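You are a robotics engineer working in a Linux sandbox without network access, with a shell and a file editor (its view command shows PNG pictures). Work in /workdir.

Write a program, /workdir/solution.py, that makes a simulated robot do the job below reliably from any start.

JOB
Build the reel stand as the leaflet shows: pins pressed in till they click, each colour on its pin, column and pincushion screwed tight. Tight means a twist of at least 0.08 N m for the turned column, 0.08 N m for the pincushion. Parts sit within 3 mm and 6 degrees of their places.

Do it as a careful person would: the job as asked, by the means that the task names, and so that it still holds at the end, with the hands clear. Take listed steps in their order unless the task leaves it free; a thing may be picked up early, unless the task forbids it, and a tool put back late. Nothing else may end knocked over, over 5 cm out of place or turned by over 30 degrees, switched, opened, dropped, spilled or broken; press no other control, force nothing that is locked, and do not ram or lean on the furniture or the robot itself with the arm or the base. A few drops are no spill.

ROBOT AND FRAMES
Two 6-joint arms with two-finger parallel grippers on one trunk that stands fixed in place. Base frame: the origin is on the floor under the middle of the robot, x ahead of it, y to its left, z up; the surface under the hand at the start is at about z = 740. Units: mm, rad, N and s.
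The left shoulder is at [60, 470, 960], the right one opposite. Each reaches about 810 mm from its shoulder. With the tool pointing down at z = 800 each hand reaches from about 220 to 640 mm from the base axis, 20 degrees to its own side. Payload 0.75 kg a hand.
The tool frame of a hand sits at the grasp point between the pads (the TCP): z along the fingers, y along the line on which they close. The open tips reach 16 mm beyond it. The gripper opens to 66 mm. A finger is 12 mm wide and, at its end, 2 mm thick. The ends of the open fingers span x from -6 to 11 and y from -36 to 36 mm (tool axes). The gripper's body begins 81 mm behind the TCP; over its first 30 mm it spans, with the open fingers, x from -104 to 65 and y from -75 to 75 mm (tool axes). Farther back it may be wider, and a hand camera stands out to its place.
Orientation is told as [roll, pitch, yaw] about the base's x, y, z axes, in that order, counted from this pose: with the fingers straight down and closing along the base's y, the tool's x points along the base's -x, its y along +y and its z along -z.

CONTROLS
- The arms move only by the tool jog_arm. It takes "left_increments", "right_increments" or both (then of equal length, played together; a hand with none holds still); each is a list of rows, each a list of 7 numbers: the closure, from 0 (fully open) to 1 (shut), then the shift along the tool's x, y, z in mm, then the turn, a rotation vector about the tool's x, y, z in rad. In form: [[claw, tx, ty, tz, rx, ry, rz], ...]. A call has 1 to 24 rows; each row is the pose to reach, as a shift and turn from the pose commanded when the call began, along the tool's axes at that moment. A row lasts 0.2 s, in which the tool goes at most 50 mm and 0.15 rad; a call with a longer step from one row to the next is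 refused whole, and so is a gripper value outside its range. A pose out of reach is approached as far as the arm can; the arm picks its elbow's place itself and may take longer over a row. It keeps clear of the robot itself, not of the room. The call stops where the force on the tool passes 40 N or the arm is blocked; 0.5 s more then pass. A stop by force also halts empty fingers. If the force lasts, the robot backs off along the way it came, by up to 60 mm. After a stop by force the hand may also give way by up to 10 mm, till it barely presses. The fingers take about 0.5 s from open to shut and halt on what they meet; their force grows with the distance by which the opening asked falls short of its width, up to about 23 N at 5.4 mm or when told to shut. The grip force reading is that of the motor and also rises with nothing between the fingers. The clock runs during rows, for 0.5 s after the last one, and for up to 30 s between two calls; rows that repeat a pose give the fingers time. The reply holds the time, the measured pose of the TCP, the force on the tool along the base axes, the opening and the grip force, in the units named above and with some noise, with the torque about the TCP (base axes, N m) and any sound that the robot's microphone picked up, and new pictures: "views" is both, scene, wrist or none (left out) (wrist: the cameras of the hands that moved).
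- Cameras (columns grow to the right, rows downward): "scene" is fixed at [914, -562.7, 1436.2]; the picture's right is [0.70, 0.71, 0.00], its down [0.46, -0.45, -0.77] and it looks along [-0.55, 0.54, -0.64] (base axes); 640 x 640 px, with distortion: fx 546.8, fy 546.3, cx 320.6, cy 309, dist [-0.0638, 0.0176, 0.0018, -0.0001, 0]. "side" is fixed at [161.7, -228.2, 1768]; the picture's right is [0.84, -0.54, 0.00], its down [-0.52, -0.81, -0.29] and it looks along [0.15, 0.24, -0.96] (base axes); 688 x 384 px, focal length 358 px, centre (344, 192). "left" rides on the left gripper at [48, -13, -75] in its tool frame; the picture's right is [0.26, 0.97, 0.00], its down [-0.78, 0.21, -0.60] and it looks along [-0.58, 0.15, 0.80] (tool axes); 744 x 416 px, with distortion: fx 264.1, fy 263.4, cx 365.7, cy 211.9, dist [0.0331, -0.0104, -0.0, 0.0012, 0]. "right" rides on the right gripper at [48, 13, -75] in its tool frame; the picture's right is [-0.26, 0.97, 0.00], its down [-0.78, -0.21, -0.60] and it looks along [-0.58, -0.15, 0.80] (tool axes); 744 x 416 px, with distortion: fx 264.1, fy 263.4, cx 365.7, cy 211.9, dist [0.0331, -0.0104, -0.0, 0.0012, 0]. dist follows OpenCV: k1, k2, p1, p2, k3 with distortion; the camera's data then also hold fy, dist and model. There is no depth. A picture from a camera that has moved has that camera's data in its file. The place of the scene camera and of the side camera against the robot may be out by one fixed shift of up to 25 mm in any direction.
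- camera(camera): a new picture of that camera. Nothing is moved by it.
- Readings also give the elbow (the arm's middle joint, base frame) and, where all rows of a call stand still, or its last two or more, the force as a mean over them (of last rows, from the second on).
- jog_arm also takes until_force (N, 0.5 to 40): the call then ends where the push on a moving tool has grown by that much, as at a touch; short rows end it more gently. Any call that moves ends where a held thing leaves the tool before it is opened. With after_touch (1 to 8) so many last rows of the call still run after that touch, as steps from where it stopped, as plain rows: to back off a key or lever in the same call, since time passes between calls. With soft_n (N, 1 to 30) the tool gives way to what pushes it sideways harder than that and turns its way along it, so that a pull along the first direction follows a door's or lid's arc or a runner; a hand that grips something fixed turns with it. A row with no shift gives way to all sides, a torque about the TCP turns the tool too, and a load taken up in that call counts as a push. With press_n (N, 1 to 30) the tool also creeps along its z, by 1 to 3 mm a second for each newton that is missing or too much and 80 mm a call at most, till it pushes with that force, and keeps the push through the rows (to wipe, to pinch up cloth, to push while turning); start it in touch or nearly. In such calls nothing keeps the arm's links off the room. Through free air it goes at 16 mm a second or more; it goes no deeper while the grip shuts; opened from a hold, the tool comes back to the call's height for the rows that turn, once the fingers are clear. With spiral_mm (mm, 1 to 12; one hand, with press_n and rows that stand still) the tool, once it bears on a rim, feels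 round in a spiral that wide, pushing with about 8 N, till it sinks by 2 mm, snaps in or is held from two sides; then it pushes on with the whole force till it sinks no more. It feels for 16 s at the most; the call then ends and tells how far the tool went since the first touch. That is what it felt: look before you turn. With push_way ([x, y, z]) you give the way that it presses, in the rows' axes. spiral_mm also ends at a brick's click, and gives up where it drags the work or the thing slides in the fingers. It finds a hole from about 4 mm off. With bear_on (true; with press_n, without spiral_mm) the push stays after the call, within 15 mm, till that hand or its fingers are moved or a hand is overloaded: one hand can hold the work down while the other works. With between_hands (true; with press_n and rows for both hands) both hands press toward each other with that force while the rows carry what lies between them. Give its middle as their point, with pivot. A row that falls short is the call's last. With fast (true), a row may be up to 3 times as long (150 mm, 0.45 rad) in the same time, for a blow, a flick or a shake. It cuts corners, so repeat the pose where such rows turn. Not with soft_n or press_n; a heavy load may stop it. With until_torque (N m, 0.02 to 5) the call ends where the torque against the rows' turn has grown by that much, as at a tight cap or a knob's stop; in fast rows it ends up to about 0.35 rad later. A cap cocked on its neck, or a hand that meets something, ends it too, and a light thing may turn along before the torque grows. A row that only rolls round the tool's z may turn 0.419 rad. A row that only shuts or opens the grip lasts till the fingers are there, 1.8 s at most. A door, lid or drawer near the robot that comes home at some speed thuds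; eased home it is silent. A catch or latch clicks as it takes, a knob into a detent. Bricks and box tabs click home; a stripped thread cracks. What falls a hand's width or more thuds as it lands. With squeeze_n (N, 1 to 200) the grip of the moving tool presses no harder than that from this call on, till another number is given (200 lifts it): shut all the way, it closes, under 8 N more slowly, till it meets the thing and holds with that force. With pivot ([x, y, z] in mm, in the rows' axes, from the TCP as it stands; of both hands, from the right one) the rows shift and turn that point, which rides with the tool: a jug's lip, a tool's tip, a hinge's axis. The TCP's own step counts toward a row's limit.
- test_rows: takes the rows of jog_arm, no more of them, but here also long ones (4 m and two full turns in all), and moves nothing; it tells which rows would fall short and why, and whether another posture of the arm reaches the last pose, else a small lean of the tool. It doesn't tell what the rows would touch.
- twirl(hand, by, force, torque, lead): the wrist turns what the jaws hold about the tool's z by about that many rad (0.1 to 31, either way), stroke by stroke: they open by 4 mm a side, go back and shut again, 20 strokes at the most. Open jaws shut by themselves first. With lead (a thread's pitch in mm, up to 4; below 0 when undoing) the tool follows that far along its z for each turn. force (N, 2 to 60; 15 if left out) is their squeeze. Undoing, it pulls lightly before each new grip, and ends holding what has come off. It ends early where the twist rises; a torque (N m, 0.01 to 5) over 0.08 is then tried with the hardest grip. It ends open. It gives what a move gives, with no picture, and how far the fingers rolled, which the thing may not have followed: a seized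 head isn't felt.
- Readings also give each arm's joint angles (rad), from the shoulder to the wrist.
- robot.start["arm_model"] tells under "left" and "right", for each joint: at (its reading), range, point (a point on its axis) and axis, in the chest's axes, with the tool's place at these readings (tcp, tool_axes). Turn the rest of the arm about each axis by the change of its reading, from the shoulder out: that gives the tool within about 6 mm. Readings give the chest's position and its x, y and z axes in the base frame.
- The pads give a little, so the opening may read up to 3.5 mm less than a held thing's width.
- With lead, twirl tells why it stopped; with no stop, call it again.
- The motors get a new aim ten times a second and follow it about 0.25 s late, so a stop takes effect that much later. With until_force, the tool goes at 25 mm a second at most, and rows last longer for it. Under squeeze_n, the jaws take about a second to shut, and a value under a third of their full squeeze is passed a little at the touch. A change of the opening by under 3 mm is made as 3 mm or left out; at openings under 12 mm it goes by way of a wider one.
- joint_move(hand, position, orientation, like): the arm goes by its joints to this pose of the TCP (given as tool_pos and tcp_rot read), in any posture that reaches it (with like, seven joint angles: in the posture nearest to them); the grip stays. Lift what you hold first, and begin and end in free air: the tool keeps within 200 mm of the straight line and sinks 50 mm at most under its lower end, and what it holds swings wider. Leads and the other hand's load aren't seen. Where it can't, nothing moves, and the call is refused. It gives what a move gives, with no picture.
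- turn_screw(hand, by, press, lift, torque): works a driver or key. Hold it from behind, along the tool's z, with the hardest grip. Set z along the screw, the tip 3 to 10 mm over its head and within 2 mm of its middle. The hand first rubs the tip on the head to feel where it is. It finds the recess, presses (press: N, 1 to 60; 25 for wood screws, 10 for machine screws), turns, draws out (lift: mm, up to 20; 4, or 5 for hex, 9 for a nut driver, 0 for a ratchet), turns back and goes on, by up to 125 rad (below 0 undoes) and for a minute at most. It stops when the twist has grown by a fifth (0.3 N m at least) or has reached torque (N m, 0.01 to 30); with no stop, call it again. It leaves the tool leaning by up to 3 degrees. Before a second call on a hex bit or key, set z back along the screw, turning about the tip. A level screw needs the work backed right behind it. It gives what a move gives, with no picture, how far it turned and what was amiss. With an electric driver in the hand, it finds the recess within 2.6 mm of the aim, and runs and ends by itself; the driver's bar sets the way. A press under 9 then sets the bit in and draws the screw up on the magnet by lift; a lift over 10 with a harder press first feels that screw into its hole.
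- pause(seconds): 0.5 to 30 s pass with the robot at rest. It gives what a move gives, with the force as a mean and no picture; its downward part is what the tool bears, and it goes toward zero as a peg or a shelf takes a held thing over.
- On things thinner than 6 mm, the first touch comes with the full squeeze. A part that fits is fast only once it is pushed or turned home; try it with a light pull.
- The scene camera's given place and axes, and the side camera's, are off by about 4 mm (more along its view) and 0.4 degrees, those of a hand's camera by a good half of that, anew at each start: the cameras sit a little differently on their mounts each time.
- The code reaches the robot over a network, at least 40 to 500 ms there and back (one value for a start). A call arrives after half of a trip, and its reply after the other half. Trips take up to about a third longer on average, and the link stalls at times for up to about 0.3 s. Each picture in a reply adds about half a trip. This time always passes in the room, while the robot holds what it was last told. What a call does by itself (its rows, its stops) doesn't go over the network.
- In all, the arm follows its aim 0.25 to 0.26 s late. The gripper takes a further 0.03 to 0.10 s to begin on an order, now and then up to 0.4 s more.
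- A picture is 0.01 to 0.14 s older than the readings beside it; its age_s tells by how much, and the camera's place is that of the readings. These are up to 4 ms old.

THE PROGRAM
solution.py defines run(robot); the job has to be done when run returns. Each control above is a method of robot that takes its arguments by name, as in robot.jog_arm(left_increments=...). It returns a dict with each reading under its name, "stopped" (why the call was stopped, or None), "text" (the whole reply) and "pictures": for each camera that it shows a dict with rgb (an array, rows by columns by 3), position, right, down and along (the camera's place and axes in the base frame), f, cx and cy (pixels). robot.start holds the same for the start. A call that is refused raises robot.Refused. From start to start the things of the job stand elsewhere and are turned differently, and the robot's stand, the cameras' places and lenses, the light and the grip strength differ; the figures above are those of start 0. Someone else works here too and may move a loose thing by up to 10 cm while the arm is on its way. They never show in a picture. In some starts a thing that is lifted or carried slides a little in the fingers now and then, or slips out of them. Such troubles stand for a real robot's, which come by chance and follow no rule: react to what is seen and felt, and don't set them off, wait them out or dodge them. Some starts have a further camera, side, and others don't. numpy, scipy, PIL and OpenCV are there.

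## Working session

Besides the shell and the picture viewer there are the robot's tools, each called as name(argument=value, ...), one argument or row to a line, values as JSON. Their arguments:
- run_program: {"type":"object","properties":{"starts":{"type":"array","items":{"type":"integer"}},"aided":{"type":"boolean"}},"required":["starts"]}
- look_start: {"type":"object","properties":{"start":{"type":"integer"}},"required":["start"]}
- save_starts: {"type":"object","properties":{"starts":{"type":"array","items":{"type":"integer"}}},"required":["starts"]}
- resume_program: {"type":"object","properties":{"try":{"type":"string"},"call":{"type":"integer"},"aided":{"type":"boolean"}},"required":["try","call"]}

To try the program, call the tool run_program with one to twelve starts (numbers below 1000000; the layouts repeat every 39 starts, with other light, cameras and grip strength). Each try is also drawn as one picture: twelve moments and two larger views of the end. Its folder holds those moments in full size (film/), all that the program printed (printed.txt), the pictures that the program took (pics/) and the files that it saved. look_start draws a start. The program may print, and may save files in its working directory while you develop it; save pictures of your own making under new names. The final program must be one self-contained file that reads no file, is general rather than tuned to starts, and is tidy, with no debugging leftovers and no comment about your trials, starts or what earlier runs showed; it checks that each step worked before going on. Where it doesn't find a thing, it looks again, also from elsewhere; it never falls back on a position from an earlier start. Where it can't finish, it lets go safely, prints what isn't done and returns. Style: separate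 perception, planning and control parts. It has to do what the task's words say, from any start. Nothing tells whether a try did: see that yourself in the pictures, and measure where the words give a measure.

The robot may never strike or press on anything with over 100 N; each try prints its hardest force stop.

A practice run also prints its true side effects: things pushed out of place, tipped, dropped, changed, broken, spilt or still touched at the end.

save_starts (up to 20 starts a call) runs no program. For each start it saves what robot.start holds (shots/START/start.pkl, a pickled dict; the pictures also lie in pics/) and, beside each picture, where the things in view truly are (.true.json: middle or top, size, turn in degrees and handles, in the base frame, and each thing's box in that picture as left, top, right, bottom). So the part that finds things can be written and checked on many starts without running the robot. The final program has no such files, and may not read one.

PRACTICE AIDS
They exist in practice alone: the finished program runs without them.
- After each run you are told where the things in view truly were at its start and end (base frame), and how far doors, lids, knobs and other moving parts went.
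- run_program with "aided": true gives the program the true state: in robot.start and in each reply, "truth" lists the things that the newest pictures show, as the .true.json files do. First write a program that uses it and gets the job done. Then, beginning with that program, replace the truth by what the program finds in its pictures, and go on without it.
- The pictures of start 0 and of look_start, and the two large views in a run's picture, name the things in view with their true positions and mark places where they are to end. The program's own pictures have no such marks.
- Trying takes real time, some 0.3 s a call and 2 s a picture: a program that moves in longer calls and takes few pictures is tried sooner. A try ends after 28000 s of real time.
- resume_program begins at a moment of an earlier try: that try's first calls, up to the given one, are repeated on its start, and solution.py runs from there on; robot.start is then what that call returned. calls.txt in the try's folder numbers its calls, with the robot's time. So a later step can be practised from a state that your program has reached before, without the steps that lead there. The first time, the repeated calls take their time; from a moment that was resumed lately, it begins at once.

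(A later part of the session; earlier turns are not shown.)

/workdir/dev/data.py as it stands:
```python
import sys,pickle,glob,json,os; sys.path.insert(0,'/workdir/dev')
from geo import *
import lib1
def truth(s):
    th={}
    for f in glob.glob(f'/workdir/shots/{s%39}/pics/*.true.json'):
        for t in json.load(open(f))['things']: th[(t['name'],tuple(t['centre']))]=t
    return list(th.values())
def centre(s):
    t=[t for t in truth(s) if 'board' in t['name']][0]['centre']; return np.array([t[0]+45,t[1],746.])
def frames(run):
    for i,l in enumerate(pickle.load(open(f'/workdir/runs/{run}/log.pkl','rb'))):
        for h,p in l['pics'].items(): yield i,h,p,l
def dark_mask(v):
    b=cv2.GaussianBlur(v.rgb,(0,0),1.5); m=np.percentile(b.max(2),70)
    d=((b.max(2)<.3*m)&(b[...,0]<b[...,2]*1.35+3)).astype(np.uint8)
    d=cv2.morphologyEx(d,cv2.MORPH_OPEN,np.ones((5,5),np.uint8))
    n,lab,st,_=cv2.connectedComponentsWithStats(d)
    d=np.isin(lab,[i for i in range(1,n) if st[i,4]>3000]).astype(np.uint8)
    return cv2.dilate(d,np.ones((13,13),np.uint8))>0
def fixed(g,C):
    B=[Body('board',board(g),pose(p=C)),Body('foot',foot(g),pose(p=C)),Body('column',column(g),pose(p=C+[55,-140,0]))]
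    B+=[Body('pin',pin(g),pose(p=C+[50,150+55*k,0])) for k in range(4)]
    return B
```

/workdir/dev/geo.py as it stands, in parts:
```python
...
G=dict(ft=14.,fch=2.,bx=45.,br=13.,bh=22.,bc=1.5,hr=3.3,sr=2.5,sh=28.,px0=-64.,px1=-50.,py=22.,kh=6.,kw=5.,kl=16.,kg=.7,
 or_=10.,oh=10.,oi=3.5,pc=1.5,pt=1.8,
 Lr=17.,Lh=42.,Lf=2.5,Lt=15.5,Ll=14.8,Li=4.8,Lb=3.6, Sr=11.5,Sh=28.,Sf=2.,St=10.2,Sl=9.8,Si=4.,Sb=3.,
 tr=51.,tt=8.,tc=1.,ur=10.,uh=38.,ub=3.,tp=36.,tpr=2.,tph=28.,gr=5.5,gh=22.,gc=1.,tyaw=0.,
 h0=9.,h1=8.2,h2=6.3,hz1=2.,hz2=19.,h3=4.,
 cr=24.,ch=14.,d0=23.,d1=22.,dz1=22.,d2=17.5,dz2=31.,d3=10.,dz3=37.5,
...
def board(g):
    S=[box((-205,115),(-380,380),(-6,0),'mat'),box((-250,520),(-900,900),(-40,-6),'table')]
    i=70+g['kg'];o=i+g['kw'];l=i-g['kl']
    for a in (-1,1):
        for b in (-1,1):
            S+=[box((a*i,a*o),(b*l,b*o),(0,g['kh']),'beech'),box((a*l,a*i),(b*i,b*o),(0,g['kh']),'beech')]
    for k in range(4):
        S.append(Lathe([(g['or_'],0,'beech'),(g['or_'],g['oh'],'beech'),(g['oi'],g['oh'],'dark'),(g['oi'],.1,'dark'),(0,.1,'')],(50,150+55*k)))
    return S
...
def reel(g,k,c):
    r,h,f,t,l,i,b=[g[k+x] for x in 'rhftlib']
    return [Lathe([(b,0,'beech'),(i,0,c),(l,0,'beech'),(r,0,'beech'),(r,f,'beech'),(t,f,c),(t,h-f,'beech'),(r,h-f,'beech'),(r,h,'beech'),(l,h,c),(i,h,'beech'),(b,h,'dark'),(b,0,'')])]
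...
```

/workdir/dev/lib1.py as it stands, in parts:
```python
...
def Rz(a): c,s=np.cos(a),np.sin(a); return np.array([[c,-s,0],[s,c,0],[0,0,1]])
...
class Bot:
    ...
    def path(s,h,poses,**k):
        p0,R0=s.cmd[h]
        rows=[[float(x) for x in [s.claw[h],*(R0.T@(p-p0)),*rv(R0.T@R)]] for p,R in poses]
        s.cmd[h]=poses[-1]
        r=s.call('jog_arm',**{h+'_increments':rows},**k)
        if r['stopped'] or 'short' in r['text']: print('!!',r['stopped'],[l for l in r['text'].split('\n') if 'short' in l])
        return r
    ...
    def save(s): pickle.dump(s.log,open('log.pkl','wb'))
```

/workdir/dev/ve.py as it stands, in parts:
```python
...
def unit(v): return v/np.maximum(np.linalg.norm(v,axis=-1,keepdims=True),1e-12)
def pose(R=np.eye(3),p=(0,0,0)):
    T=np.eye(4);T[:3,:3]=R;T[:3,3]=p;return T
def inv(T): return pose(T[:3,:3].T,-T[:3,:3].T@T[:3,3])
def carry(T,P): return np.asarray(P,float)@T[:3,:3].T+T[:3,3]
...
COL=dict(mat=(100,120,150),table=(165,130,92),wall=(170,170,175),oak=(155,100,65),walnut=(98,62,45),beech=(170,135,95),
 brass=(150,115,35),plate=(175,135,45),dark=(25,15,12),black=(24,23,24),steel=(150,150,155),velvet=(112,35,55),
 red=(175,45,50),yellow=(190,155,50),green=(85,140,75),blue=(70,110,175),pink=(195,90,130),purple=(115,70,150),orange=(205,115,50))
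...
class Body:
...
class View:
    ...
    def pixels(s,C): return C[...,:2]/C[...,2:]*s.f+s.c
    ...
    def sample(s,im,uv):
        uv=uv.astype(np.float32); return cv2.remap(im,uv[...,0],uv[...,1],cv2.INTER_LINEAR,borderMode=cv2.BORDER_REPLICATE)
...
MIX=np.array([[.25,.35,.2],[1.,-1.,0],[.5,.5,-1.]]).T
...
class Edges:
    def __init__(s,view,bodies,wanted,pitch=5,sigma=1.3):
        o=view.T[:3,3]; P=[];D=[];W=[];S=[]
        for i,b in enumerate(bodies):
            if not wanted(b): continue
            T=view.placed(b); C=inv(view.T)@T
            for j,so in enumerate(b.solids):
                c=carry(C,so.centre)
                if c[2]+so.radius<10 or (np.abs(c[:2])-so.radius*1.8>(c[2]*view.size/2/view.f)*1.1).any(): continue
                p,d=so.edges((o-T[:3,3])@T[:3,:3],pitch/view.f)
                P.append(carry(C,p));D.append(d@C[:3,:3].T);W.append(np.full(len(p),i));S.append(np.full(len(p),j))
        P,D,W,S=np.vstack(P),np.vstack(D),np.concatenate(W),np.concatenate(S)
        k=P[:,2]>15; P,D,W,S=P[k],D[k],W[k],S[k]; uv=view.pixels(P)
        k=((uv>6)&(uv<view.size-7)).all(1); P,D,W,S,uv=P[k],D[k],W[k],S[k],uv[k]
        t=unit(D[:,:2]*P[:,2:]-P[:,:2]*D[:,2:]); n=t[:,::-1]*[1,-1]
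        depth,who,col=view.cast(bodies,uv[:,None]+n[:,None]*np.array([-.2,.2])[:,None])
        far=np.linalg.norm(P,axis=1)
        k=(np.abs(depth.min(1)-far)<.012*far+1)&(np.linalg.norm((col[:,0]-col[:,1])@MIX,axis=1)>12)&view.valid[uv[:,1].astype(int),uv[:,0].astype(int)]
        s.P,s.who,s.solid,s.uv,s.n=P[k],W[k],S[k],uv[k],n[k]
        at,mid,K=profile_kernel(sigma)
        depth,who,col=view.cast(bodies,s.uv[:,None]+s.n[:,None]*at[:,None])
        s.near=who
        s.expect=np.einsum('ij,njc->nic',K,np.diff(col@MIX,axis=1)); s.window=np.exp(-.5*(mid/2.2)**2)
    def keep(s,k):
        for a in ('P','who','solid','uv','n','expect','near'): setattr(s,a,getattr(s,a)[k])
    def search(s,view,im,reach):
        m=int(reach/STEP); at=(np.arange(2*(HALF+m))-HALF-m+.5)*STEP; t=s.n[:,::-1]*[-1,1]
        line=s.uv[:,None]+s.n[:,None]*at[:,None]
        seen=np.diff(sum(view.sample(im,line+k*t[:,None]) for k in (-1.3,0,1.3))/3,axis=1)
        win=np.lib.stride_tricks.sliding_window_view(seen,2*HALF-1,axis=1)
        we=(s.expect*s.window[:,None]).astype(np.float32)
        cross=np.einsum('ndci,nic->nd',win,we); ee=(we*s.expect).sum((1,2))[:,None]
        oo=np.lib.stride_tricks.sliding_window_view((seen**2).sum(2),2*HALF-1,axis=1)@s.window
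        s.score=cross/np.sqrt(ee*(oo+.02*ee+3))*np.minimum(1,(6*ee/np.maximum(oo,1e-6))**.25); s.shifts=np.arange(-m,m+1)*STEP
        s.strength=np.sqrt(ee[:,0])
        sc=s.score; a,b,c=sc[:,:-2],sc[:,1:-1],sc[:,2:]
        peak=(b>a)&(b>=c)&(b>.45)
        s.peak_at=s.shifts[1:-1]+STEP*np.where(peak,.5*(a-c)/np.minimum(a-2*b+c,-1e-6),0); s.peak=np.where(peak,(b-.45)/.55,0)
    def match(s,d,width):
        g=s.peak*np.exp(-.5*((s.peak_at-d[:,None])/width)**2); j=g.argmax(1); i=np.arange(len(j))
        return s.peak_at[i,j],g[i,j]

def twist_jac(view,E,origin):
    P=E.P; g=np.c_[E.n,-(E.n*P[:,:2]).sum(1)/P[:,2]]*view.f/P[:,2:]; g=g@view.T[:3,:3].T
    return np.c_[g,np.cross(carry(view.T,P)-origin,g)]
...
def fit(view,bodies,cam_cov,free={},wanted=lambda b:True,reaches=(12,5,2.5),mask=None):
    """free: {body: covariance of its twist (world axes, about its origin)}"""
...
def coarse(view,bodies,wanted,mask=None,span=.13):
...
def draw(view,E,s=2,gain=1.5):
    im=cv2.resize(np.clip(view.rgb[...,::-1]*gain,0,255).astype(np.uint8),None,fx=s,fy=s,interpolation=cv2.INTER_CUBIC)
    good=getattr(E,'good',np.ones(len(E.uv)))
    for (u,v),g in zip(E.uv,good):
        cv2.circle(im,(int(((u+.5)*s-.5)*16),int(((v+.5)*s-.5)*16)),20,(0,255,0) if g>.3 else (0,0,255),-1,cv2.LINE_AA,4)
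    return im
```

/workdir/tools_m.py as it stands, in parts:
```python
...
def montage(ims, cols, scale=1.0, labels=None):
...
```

View /workdir/v/a.png

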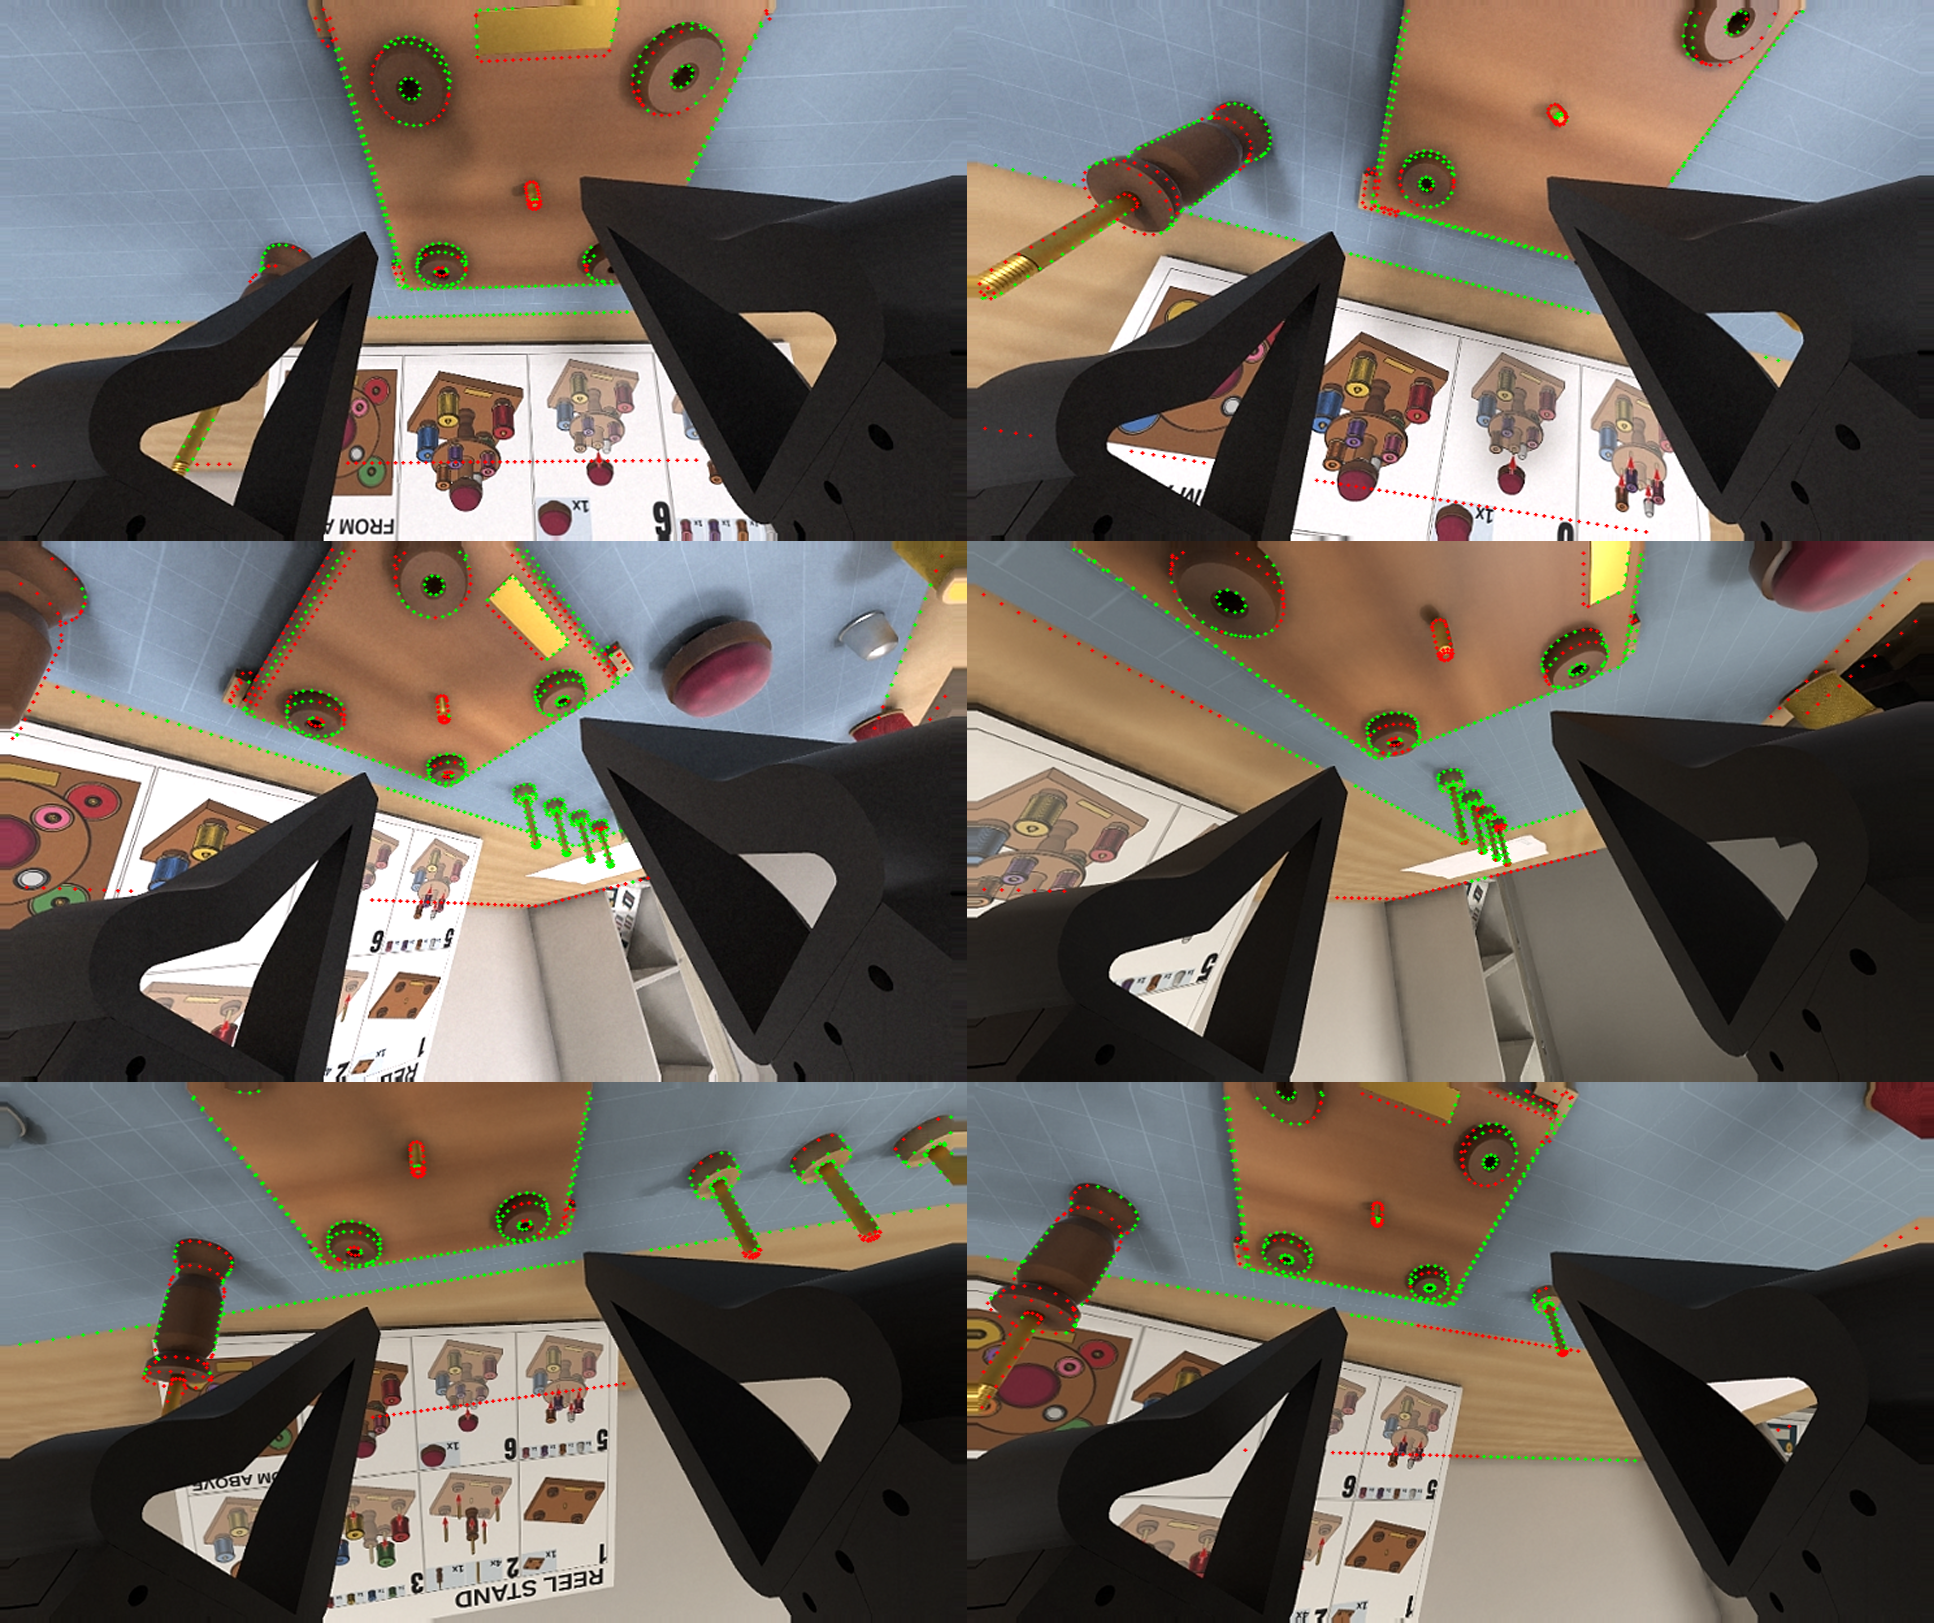

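```bash
cd /workdir/dev; python3 - <<'E'
s=open('ve.py').read()
s=s.replace("s.score=cross/np.sqrt(ee*(oo+.02*ee+3))","s.score=cross/np.sqrt(ee*(oo+.02*ee+3)+1e-9)")
s=s.replace("            for j,so in enumerate(b.solids):\n                c=carry","            for j,so in enumerate(b.solids):\n                if getattr(so,'plain',False): continue\n                c=carry")
open('ve.py','w').write(s)
s=open('geo.py').read()
s=s.replace("    i=70+g['kg']","    S[1].plain=True\n    i=70+g['kg']")
open('geo.py','w').write(s)
E
cat > ba.py <<'E'
from data import *
import time
np.set_printoptions(precision=2,suppress=True,linewidth=170)
def builder(b):
    n=b.name
    if n in('red','yellow','green','blue'): return lambda g:reel(g,'L',n)
    if n in('pink','purple','orange'): return lambda g:reel(g,'S',n)
    return globals()[n]
def loose(g,s,views):
    B=[]
    for t in truth(s):
        if t['tilt'] or 'board' in t['name'] or t['name'] in('reel pin','turned column'): continue
        c=np.array(t['centre']);p=np.r_[c[:2],t['foot_top_z'][0]]
        if 'reel' in t['name']:
            names=('red','yellow','green','blue') if 'large' in t['name'] else ('pink','purple','orange');obs=[]
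            for cam in ('scene','side','left','right'):
                for x in json.load(open(f'/workdir/shots/{s}/pics/000_{cam}.true.json'))['things']:
                    if x['centre']==t['centre']:
                        im=cv2.imread(f'/workdir/shots/{s}/pics/000_{cam}.png')[...,::-1];l,tp,r,bt=x['box']
                        px=im[max(0,(3*tp+bt)//4):(tp+3*bt)//4+1,max(0,(3*l+r)//4):(l+3*r)//4+1].reshape(-1,3).astype(float)
                        if len(px) and px.max(1).mean()>50: obs.append(np.median(px,0))
            o=np.median(unit(np.array(obs)),0);n=max(names,key=lambda n:unit(np.array(COL[n],float))@o)
        else: n={'upper tier':'tier','silver thimble':'thimble','pincushion':'cushion'}[t['name']]
        b=Body(n,None,pose(lib1.Rz(np.radians(t['yaw']+90)),p));b.solids=builder(b)(g);B.append(b)
    return B
def moved(so,so2,X):
    if isinstance(so,Lathe):
        Y=X-so.at;r=np.hypot(Y[:,0],Y[:,1]);rz=np.c_[r,Y[:,2]]
        u=np.clip(((rz[:,None]-so.rz[:-1])*so.step).sum(2)/((so.step**2).sum(1)+1e-9),0,1)
        j=np.linalg.norm(so.rz[:-1]+u[...,None]*so.step-rz[:,None],axis=2).argmin(1);u=u[np.arange(len(j)),j]
        n=so2.rz[j]+u[:,None]*so2.step[j]
        return np.c_[Y[:,:2]/r[:,None]*n[:,:1],n[:,1]]+so2.at-X
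    n=len(so.corners);I,Jx=np.triu_indices(n,1);a=so.corners[I];st=so.corners[Jx]-a
    u=np.clip(((X[:,None]-a)*st).sum(2)/(st**2).sum(1),0,1)
    j=np.linalg.norm(a+u[...,None]*st-X[:,None],axis=2).argmin(1);u=u[np.arange(len(j)),j][:,None]
    return so2.corners[I[j]]*(1-u)+so2.corners[Jx[j]]*u-X
RUNS=[('006_start1',1),('006_start4',4),('006_start8',8),('006_start13',13),('007_start3',3),('007_start5',5),('007_start12',12),('007_start22',22),('007_start29',29),('007_start38',38)]
def one(args):
    run,s,g,poses=args;C=centre(s);keys=[k for k in g if k not in FIX];n=len(keys)
    H=np.zeros((n,n));bb=np.zeros(n);out={};cache={};st=[]
    for i,h,p,l in frames(run):
        if run[:3]=='006' and i>18: continue
        if run[:3]=='007' and i<8: continue
        v=View(p);m=dark_mask(v);B=fixed(g,C)+loose(g,s,None);T0=v.T.copy()
        free={b:np.diag(np.r_[.5,.5,.05,.002,.002,.02 if b.name=='tier' else 1e-4]**2) for b in B[7:]}
        for b in B[3:7]: free[b]=np.diag(np.r_[.2,.2,.05,.01,.01,1e-4]**2)
        if (i,h) in poses: v.T=poses[i,h];re=(5,3)
        else: coarse(v,B,lambda b:True,m);fit(v,B,np.diag(np.r_[[15]*3,[.06]*3]**2),mask=m,reaches=(14,8));re=(5,3)
        E=fit(v,B,np.diag(np.r_[[15]*3,[.06]*3]**2),free,mask=m,reaches=re);out[i,h]=v.T;st.append((E.good>.3).mean())
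        E=Edges(v,B,lambda b:True,pitch=4);E.keep(~m[E.uv[:,1].astype(int),E.uv[:,0].astype(int)])
        E.search(v,cv2.GaussianBlur(v.rgb,(0,0),.7)@MIX.astype(np.float32),6)
        at,w=E.match(np.zeros(len(E.uv)),WID);w=w*np.clip(E.strength/8,.15,1)
        if st[-1]<.4: continue
        Jc=twist_jac(v,E,v.T[:3,3]);Jg=np.zeros((len(w),n));Pw=carry(v.T,E.P)
        Jn=[-Jc];pri=[np.diag(np.r_[[15]*3,[.06]*3]**-2.)]
        for bi,b in enumerate(B):
            k=E.who==bi
            if not k.any(): continue
            if b in free: Jn.append(twist_jac(v,E,b.T[:3,3])*k[:,None]);pri.append(np.linalg.inv(free[b]))
            if b.name not in cache:
                base=builder(b)(g);cache[b.name]={}
                for ki,key in enumerate(keys):
                    S2=builder(b)({**g,key:g[key]+.01})
                    ch=[j for j,(a,c) in enumerate(zip(base,S2)) if (not np.array_equal(a.rz,c.rz) or not np.array_equal(a.at,c.at) if isinstance(a,Lathe) else not np.array_equal(a.corners,c.corners))]
                    if ch: cache[b.name][ki]=(S2,ch)
            for ki,(S2,ch) in cache[b.name].items():
                for j in ch:
                    kk=k&(E.solid==j)
                    if kk.any(): Jg[kk,ki]=((moved(b.solids[j],S2[j],carry(inv(b.T),Pw[kk]))@b.T[:3,:3].T)*Jc[kk,:3]).sum(1)/.01
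        from scipy.linalg import block_diag
        Jn=np.hstack(Jn);A=np.linalg.inv(Jn.T@(Jn*w[:,None])+block_diag(*pri));X=Jg.T@(Jn*w[:,None])
        H+=Jg.T@(Jg*w[:,None])-X@A@X.T;bb+=Jg.T@(w*at)-X@A@Jn.T@(w*at)
    return H,bb,out,st
FIX=['Lh','Sh','Lr','Sr']
if __name__=='__main__':
    from multiprocessing import Pool
    cv2.setNumThreads(1)
    g,poses=pickle.load(open('ba.pkl','rb')) if os.path.exists('ba.pkl') else (dict(G),{})
    g={k:g.get(k,v) for k,v in G.items()}
    for a in sys.argv[2:]: k,v=a.split('=');g[k]=float(v)
    for WID in map(float,sys.argv[1].split(',')):
        t=time.time()
        with Pool(2) as P: res=P.map(one,[(r,s,g,poses.get(r,{})) for r,s in RUNS],1)
        keys=[k for k in g if k not in FIX];H=sum(r[0] for r in res)+np.eye(len(keys))*3;d=np.clip(np.linalg.solve(H,sum(r[1] for r in res))*1.3,-1.5,1.5)
        for k,x in zip(keys,d): g[k]+=x
        poses={r[0]:x[2] for r,x in zip(RUNS,res)};pickle.dump((g,poses),open('ba.pkl','wb'))
        print(WID,np.array([np.mean(r[3]) for r in res]),round(time.time()-t))
    print(' '.join(f'{k}={g[k]:.2f}({x:+.2f})' for k,x in zip(keys,d)))
E
export OMP_NUM_THREADS=1 OPENBLAS_NUM_THREADS=1; python3 ba.py 3,3,2.5,2,2,1.5
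```

```text
multiprocessing.pool.RemoteTraceback: 
"""
Traceback (most recent call last):
  File "/workdir/dev/ba.py", line 44, in one
    v=View(p);m=dark_mask(v);B=fixed(g,C)+loose(g,s,None);T0=v.T.copy()
                                          ~~~~~^^^^^^^^^^
  File "/workdir/dev/ba.py", line 19, in loose
    im=cv2.imread(f'/workdir/shots/{s}/pics/000_{cam}.png')[...,::-1];l,tp,r,bt=x['box']
                                                                                ~^^^^^^^
KeyError: 'box'
"""

The above exception was the direct cause of the following exception:

Traceback (most recent call last):
  File "/workdir/dev/ba.py", line 83, in <module>
    with Pool(2) as P: res=P.map(one,[(r,s,g,poses.get(r,{})) for r,s in RUNS],1)
                           ~~~~~^^^^^^^^^^^^^^^^^^^^^^^^^^^^^^^^^^^^^^^^^^^^^^^^^
KeyError: 'box'
```

```bash
cd /workdir/dev; sed -i "s/if x\['centre'\]==t\['centre'\]:/if x['centre']==t['centre'] and 'box' in x:/; s/^def loose(g,s,views):/LC={}\ndef loose(g,s,views):\n    if s not in LC: LC[s]=loose0(g,s)\n    return [Body(b.name,builder(b)(g),b.T.copy()) for b in LC[s]]\ndef loose0(g,s):/" ba.py; export OMP_NUM_THREADS=1 OPENBLAS_NUM_THREADS=1; python3 ba.py 3,3,2.5,2,2,1.5
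```

```text
3.0 [0.7  0.71 0.65 0.7  0.71 0.73 0.65 0.73 0.73 0.71] 53
3.0 [0.8  0.8  0.75 0.79 0.78 0.8  0.74 0.82 0.81 0.8 ] 22
2.5 [0.83 0.83 0.78 0.81 0.81 0.83 0.76 0.84 0.83 0.83] 22
2.0 [0.84 0.84 0.8  0.82 0.81 0.83 0.76 0.85 0.84 0.83] 21
2.0 [0.85 0.85 0.81 0.84 0.82 0.84 0.77 0.85 0.84 0.84] 21
1.5 [0.85 0.85 0.81 0.84 0.82 0.84 0.77 0.85 0.84 0.84] 20
ft=15.52(+0.02) fch=1.35(+0.01) bx=45.11(-0.00) br=12.75(-0.09) bh=25.23(+0.03) bc=1.56(-0.31) hr=3.26(-0.00) sr=2.40(-0.02) sh=28.40(+0.06) px0=-64.06(+0.04) px1=-52.05(+0.04) py=22.21(+0.02) kh=5.75(+0.05) kw=6.62(-0.00) kl=14.33(-0.02) kg=1.34(-0.03) or_=9.88(-0.00) oh=12.11(+0.02) oi=3.39(-0.00) pc=2.88(+0.11) pt=1.38(+0.06) Lf=3.23(+0.01) Lt=15.73(+0.00) Ll=14.94(-0.00) Li=4.96(+0.00) Lb=3.50(-0.01) Sf=3.35(+0.02) St=10.17(+0.01) Sl=9.40(-0.00) Si=4.37(+0.00) Sb=3.00(-0.00) tr=51.96(+0.00) tt=4.81(-0.02) tc=0.13(-0.05) ur=11.15(-0.10) uh=37.58(-0.01) ub=3.31(+0.00) tp=36.93(+0.00) tpr=2.13(+0.01) tph=25.19(-0.01) gr=5.76(-0.03) gh=18.56(+0.05) gc=2.15(+0.03) tyaw=-0.10(+0.02) h0=9.60(-0.03) h1=9.74(+0.04) h2=6.00(-0.01) hz1=2.66(-0.08) hz2=20.94(+0.03) h3=2.77(-0.13) cr=22.54(-0.21) ch=14.59(-0.67) d0=23.51(-0.01) d1=23.87(-0.00) dz1=21.85(+0.07) d2=18.52(+0.09) dz2=34.11(-0.08) d3=16.87(+0.41) dz3=35.65(-0.19) c0=13.71(-0.01) cz0=2.79(+0.05) c1=8.81(+0.06) cz1=19.78(+0.04) c2=12.16(+0.09) cz2=30.16(+0.66) c3=12.25(-0.03) cz3=58.02(+0.00) c4=9.13(+0.03) cz4=64.88(+0.09) c5=12.79(+0.00) cz5=71.71(-0.01) cz6=75.90(+0.03) crr=2.85(-0.00)
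```

```bash
cd /workdir/dev; cat > t2.py <<'E'
from ba import *
sys.path.insert(0,'/workdir'); from tools_m import montage
g,poses=pickle.load(open('ba.pkl','rb'))
# best close views of each part
cand={}
for run,s in RUNS:
    C=centre(s)
    for i,h,p,l in frames(run):
        if (i,h) not in poses[run]: continue
        v=View(p);v.T=poses[run][i,h];B=fixed(g,C)+loose(g,s,None);m=dark_mask(v)
        sharp=cv2.Laplacian(cv2.GaussianBlur(v.rgb[...,1],(0,0),1),cv2.CV_32F).std()
        for b in B[2:]:
            c=carry(b.T,b.solids[0].centre);cc=carry(inv(v.T),c)
            if cc[2]<30: continue
            uv=v.pixels(cc);r=b.solids[0].radius/cc[2]*v.f
            if (uv>r*.8).all() and (uv<v.size-r*.8).all() and not m[int(uv[1]),int(uv[0])]:
                side=1-abs(unit(c-v.T[:3,3])[2])
                cand.setdefault(b.name,[]).append((r*sharp*(side+.3),run,s,i,h,uv,r))
ims=[]
for n,k in (('column',3),('cushion',3),('thimble',2),('tier',2),('pin',1),('pink',1)):
    for sc,run,s,i,h,uv,r in sorted(cand[n],key=lambda x:-x[0])[:k]:
        p=[f[2] for f in frames(run) if f[:2]==(i,h)][0];v=View(p);v.T=poses[run][i,h];B=fixed(g,centre(s))+loose(g,s,None)
        free={b:np.diag(np.r_[.5,.5,.05,.002,.002,.02]**2) for b in B[3:]}
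        E=fit(v,B,np.diag(np.r_[[15]*3,[.06]*3]**2),free,mask=dark_mask(v),reaches=(4,3))
        z=225/(r*1.1);im=draw(v,E,z,140/np.percentile(v.rgb,75));M=np.float32([[1,0,225-uv[0]*z],[0,1,225-uv[1]*z]]);ims.append(cv2.warpAffine(im,M,(450,450)))
cv2.imwrite('/workdir/v/a.png',montage(ims,4))
# mat texture
acc=0;W=0
X,Y=np.meshgrid(np.arange(-205,115,.5),np.arange(-380,380,.5),indexing='ij')
for run,s in RUNS[:1]+RUNS[4:]:
    C=centre(s)
    for i,h,p,l in frames(run):
        if (i,h) not in poses[run]: continue
        v=View(p);v.T=poses[run][i,h];cc=carry(inv(v.T),np.dstack([X,Y,0*X])+C);uv=v.pixels(cc)
        L=np.log(v.rgb.mean(2)+5);hp=np.clip(cv2.GaussianBlur(L,(0,0),.8)-cv2.GaussianBlur(L,(0,0),4),-.1,.1)
        b=cv2.GaussianBlur(v.rgb,(0,0),2);ok=cv2.erode(((b[...,2]>b[...,0]*1.1)&~dark_mask(v)).astype(np.float32),np.ones((13,13)))
        w=v.sample(ok,uv)*(cc[...,2]>20)*((uv>3)&(uv<v.size-3)).all(2)/np.linalg.norm(cc,axis=2)**4
        acc=acc+w*v.sample(hp,uv);W=W+w
T=acc/(W+1e-12);np.save('mat.npy',T)
cv2.imwrite('/workdir/v/b.png',np.clip(128+T*3000,0,255).astype(np.uint8)[::-1,::-1])
from scipy.signal import find_peaks
for ax,c in((1,X[:,0]),(0,Y[0])):
    pr=T.mean(ax);k,_=find_peaks(pr,prominence=.004);print([(float(c[j]),int(pr[j]*1000)) for j in k])
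E
python3 t2.py
```

```text
[(-135.0, 19), (-115.0, 20), (-95.0, 20), (-84.0, 3), (-75.0, 21), (104.0, 18)]
[(129.5, 7), (149.0, 10), (189.0, 17), (209.0, 18), (220.5, 1), (229.0, 24), (243.5, 1), (249.0, 26), (255.5, 1), (269.0, 27), (277.5, 2), (289.0, 31), (299.0, 2), (309.0, 26), (319.5, 0), (329.0, 27), (341.5, 0), (349.0, 22), (369.0, 17)]/workdir/dev/t2.py:35: RuntimeWarning: invalid value encountered in log
  L=np.log(v.rgb.mean(2)+5);hp=np.clip(cv2.GaussianBlur(L,(0,0),.8)-cv2.GaussianBlur(L,(0,0),4),-.1,.1)
/workdir/dev/t2.py:40: RuntimeWarning: invalid value encountered in cast
  cv2.imwrite('/workdir/v/b.png',np.clip(128+T*3000,0,255).astype(np.uint8)[::-1,::-1])
```

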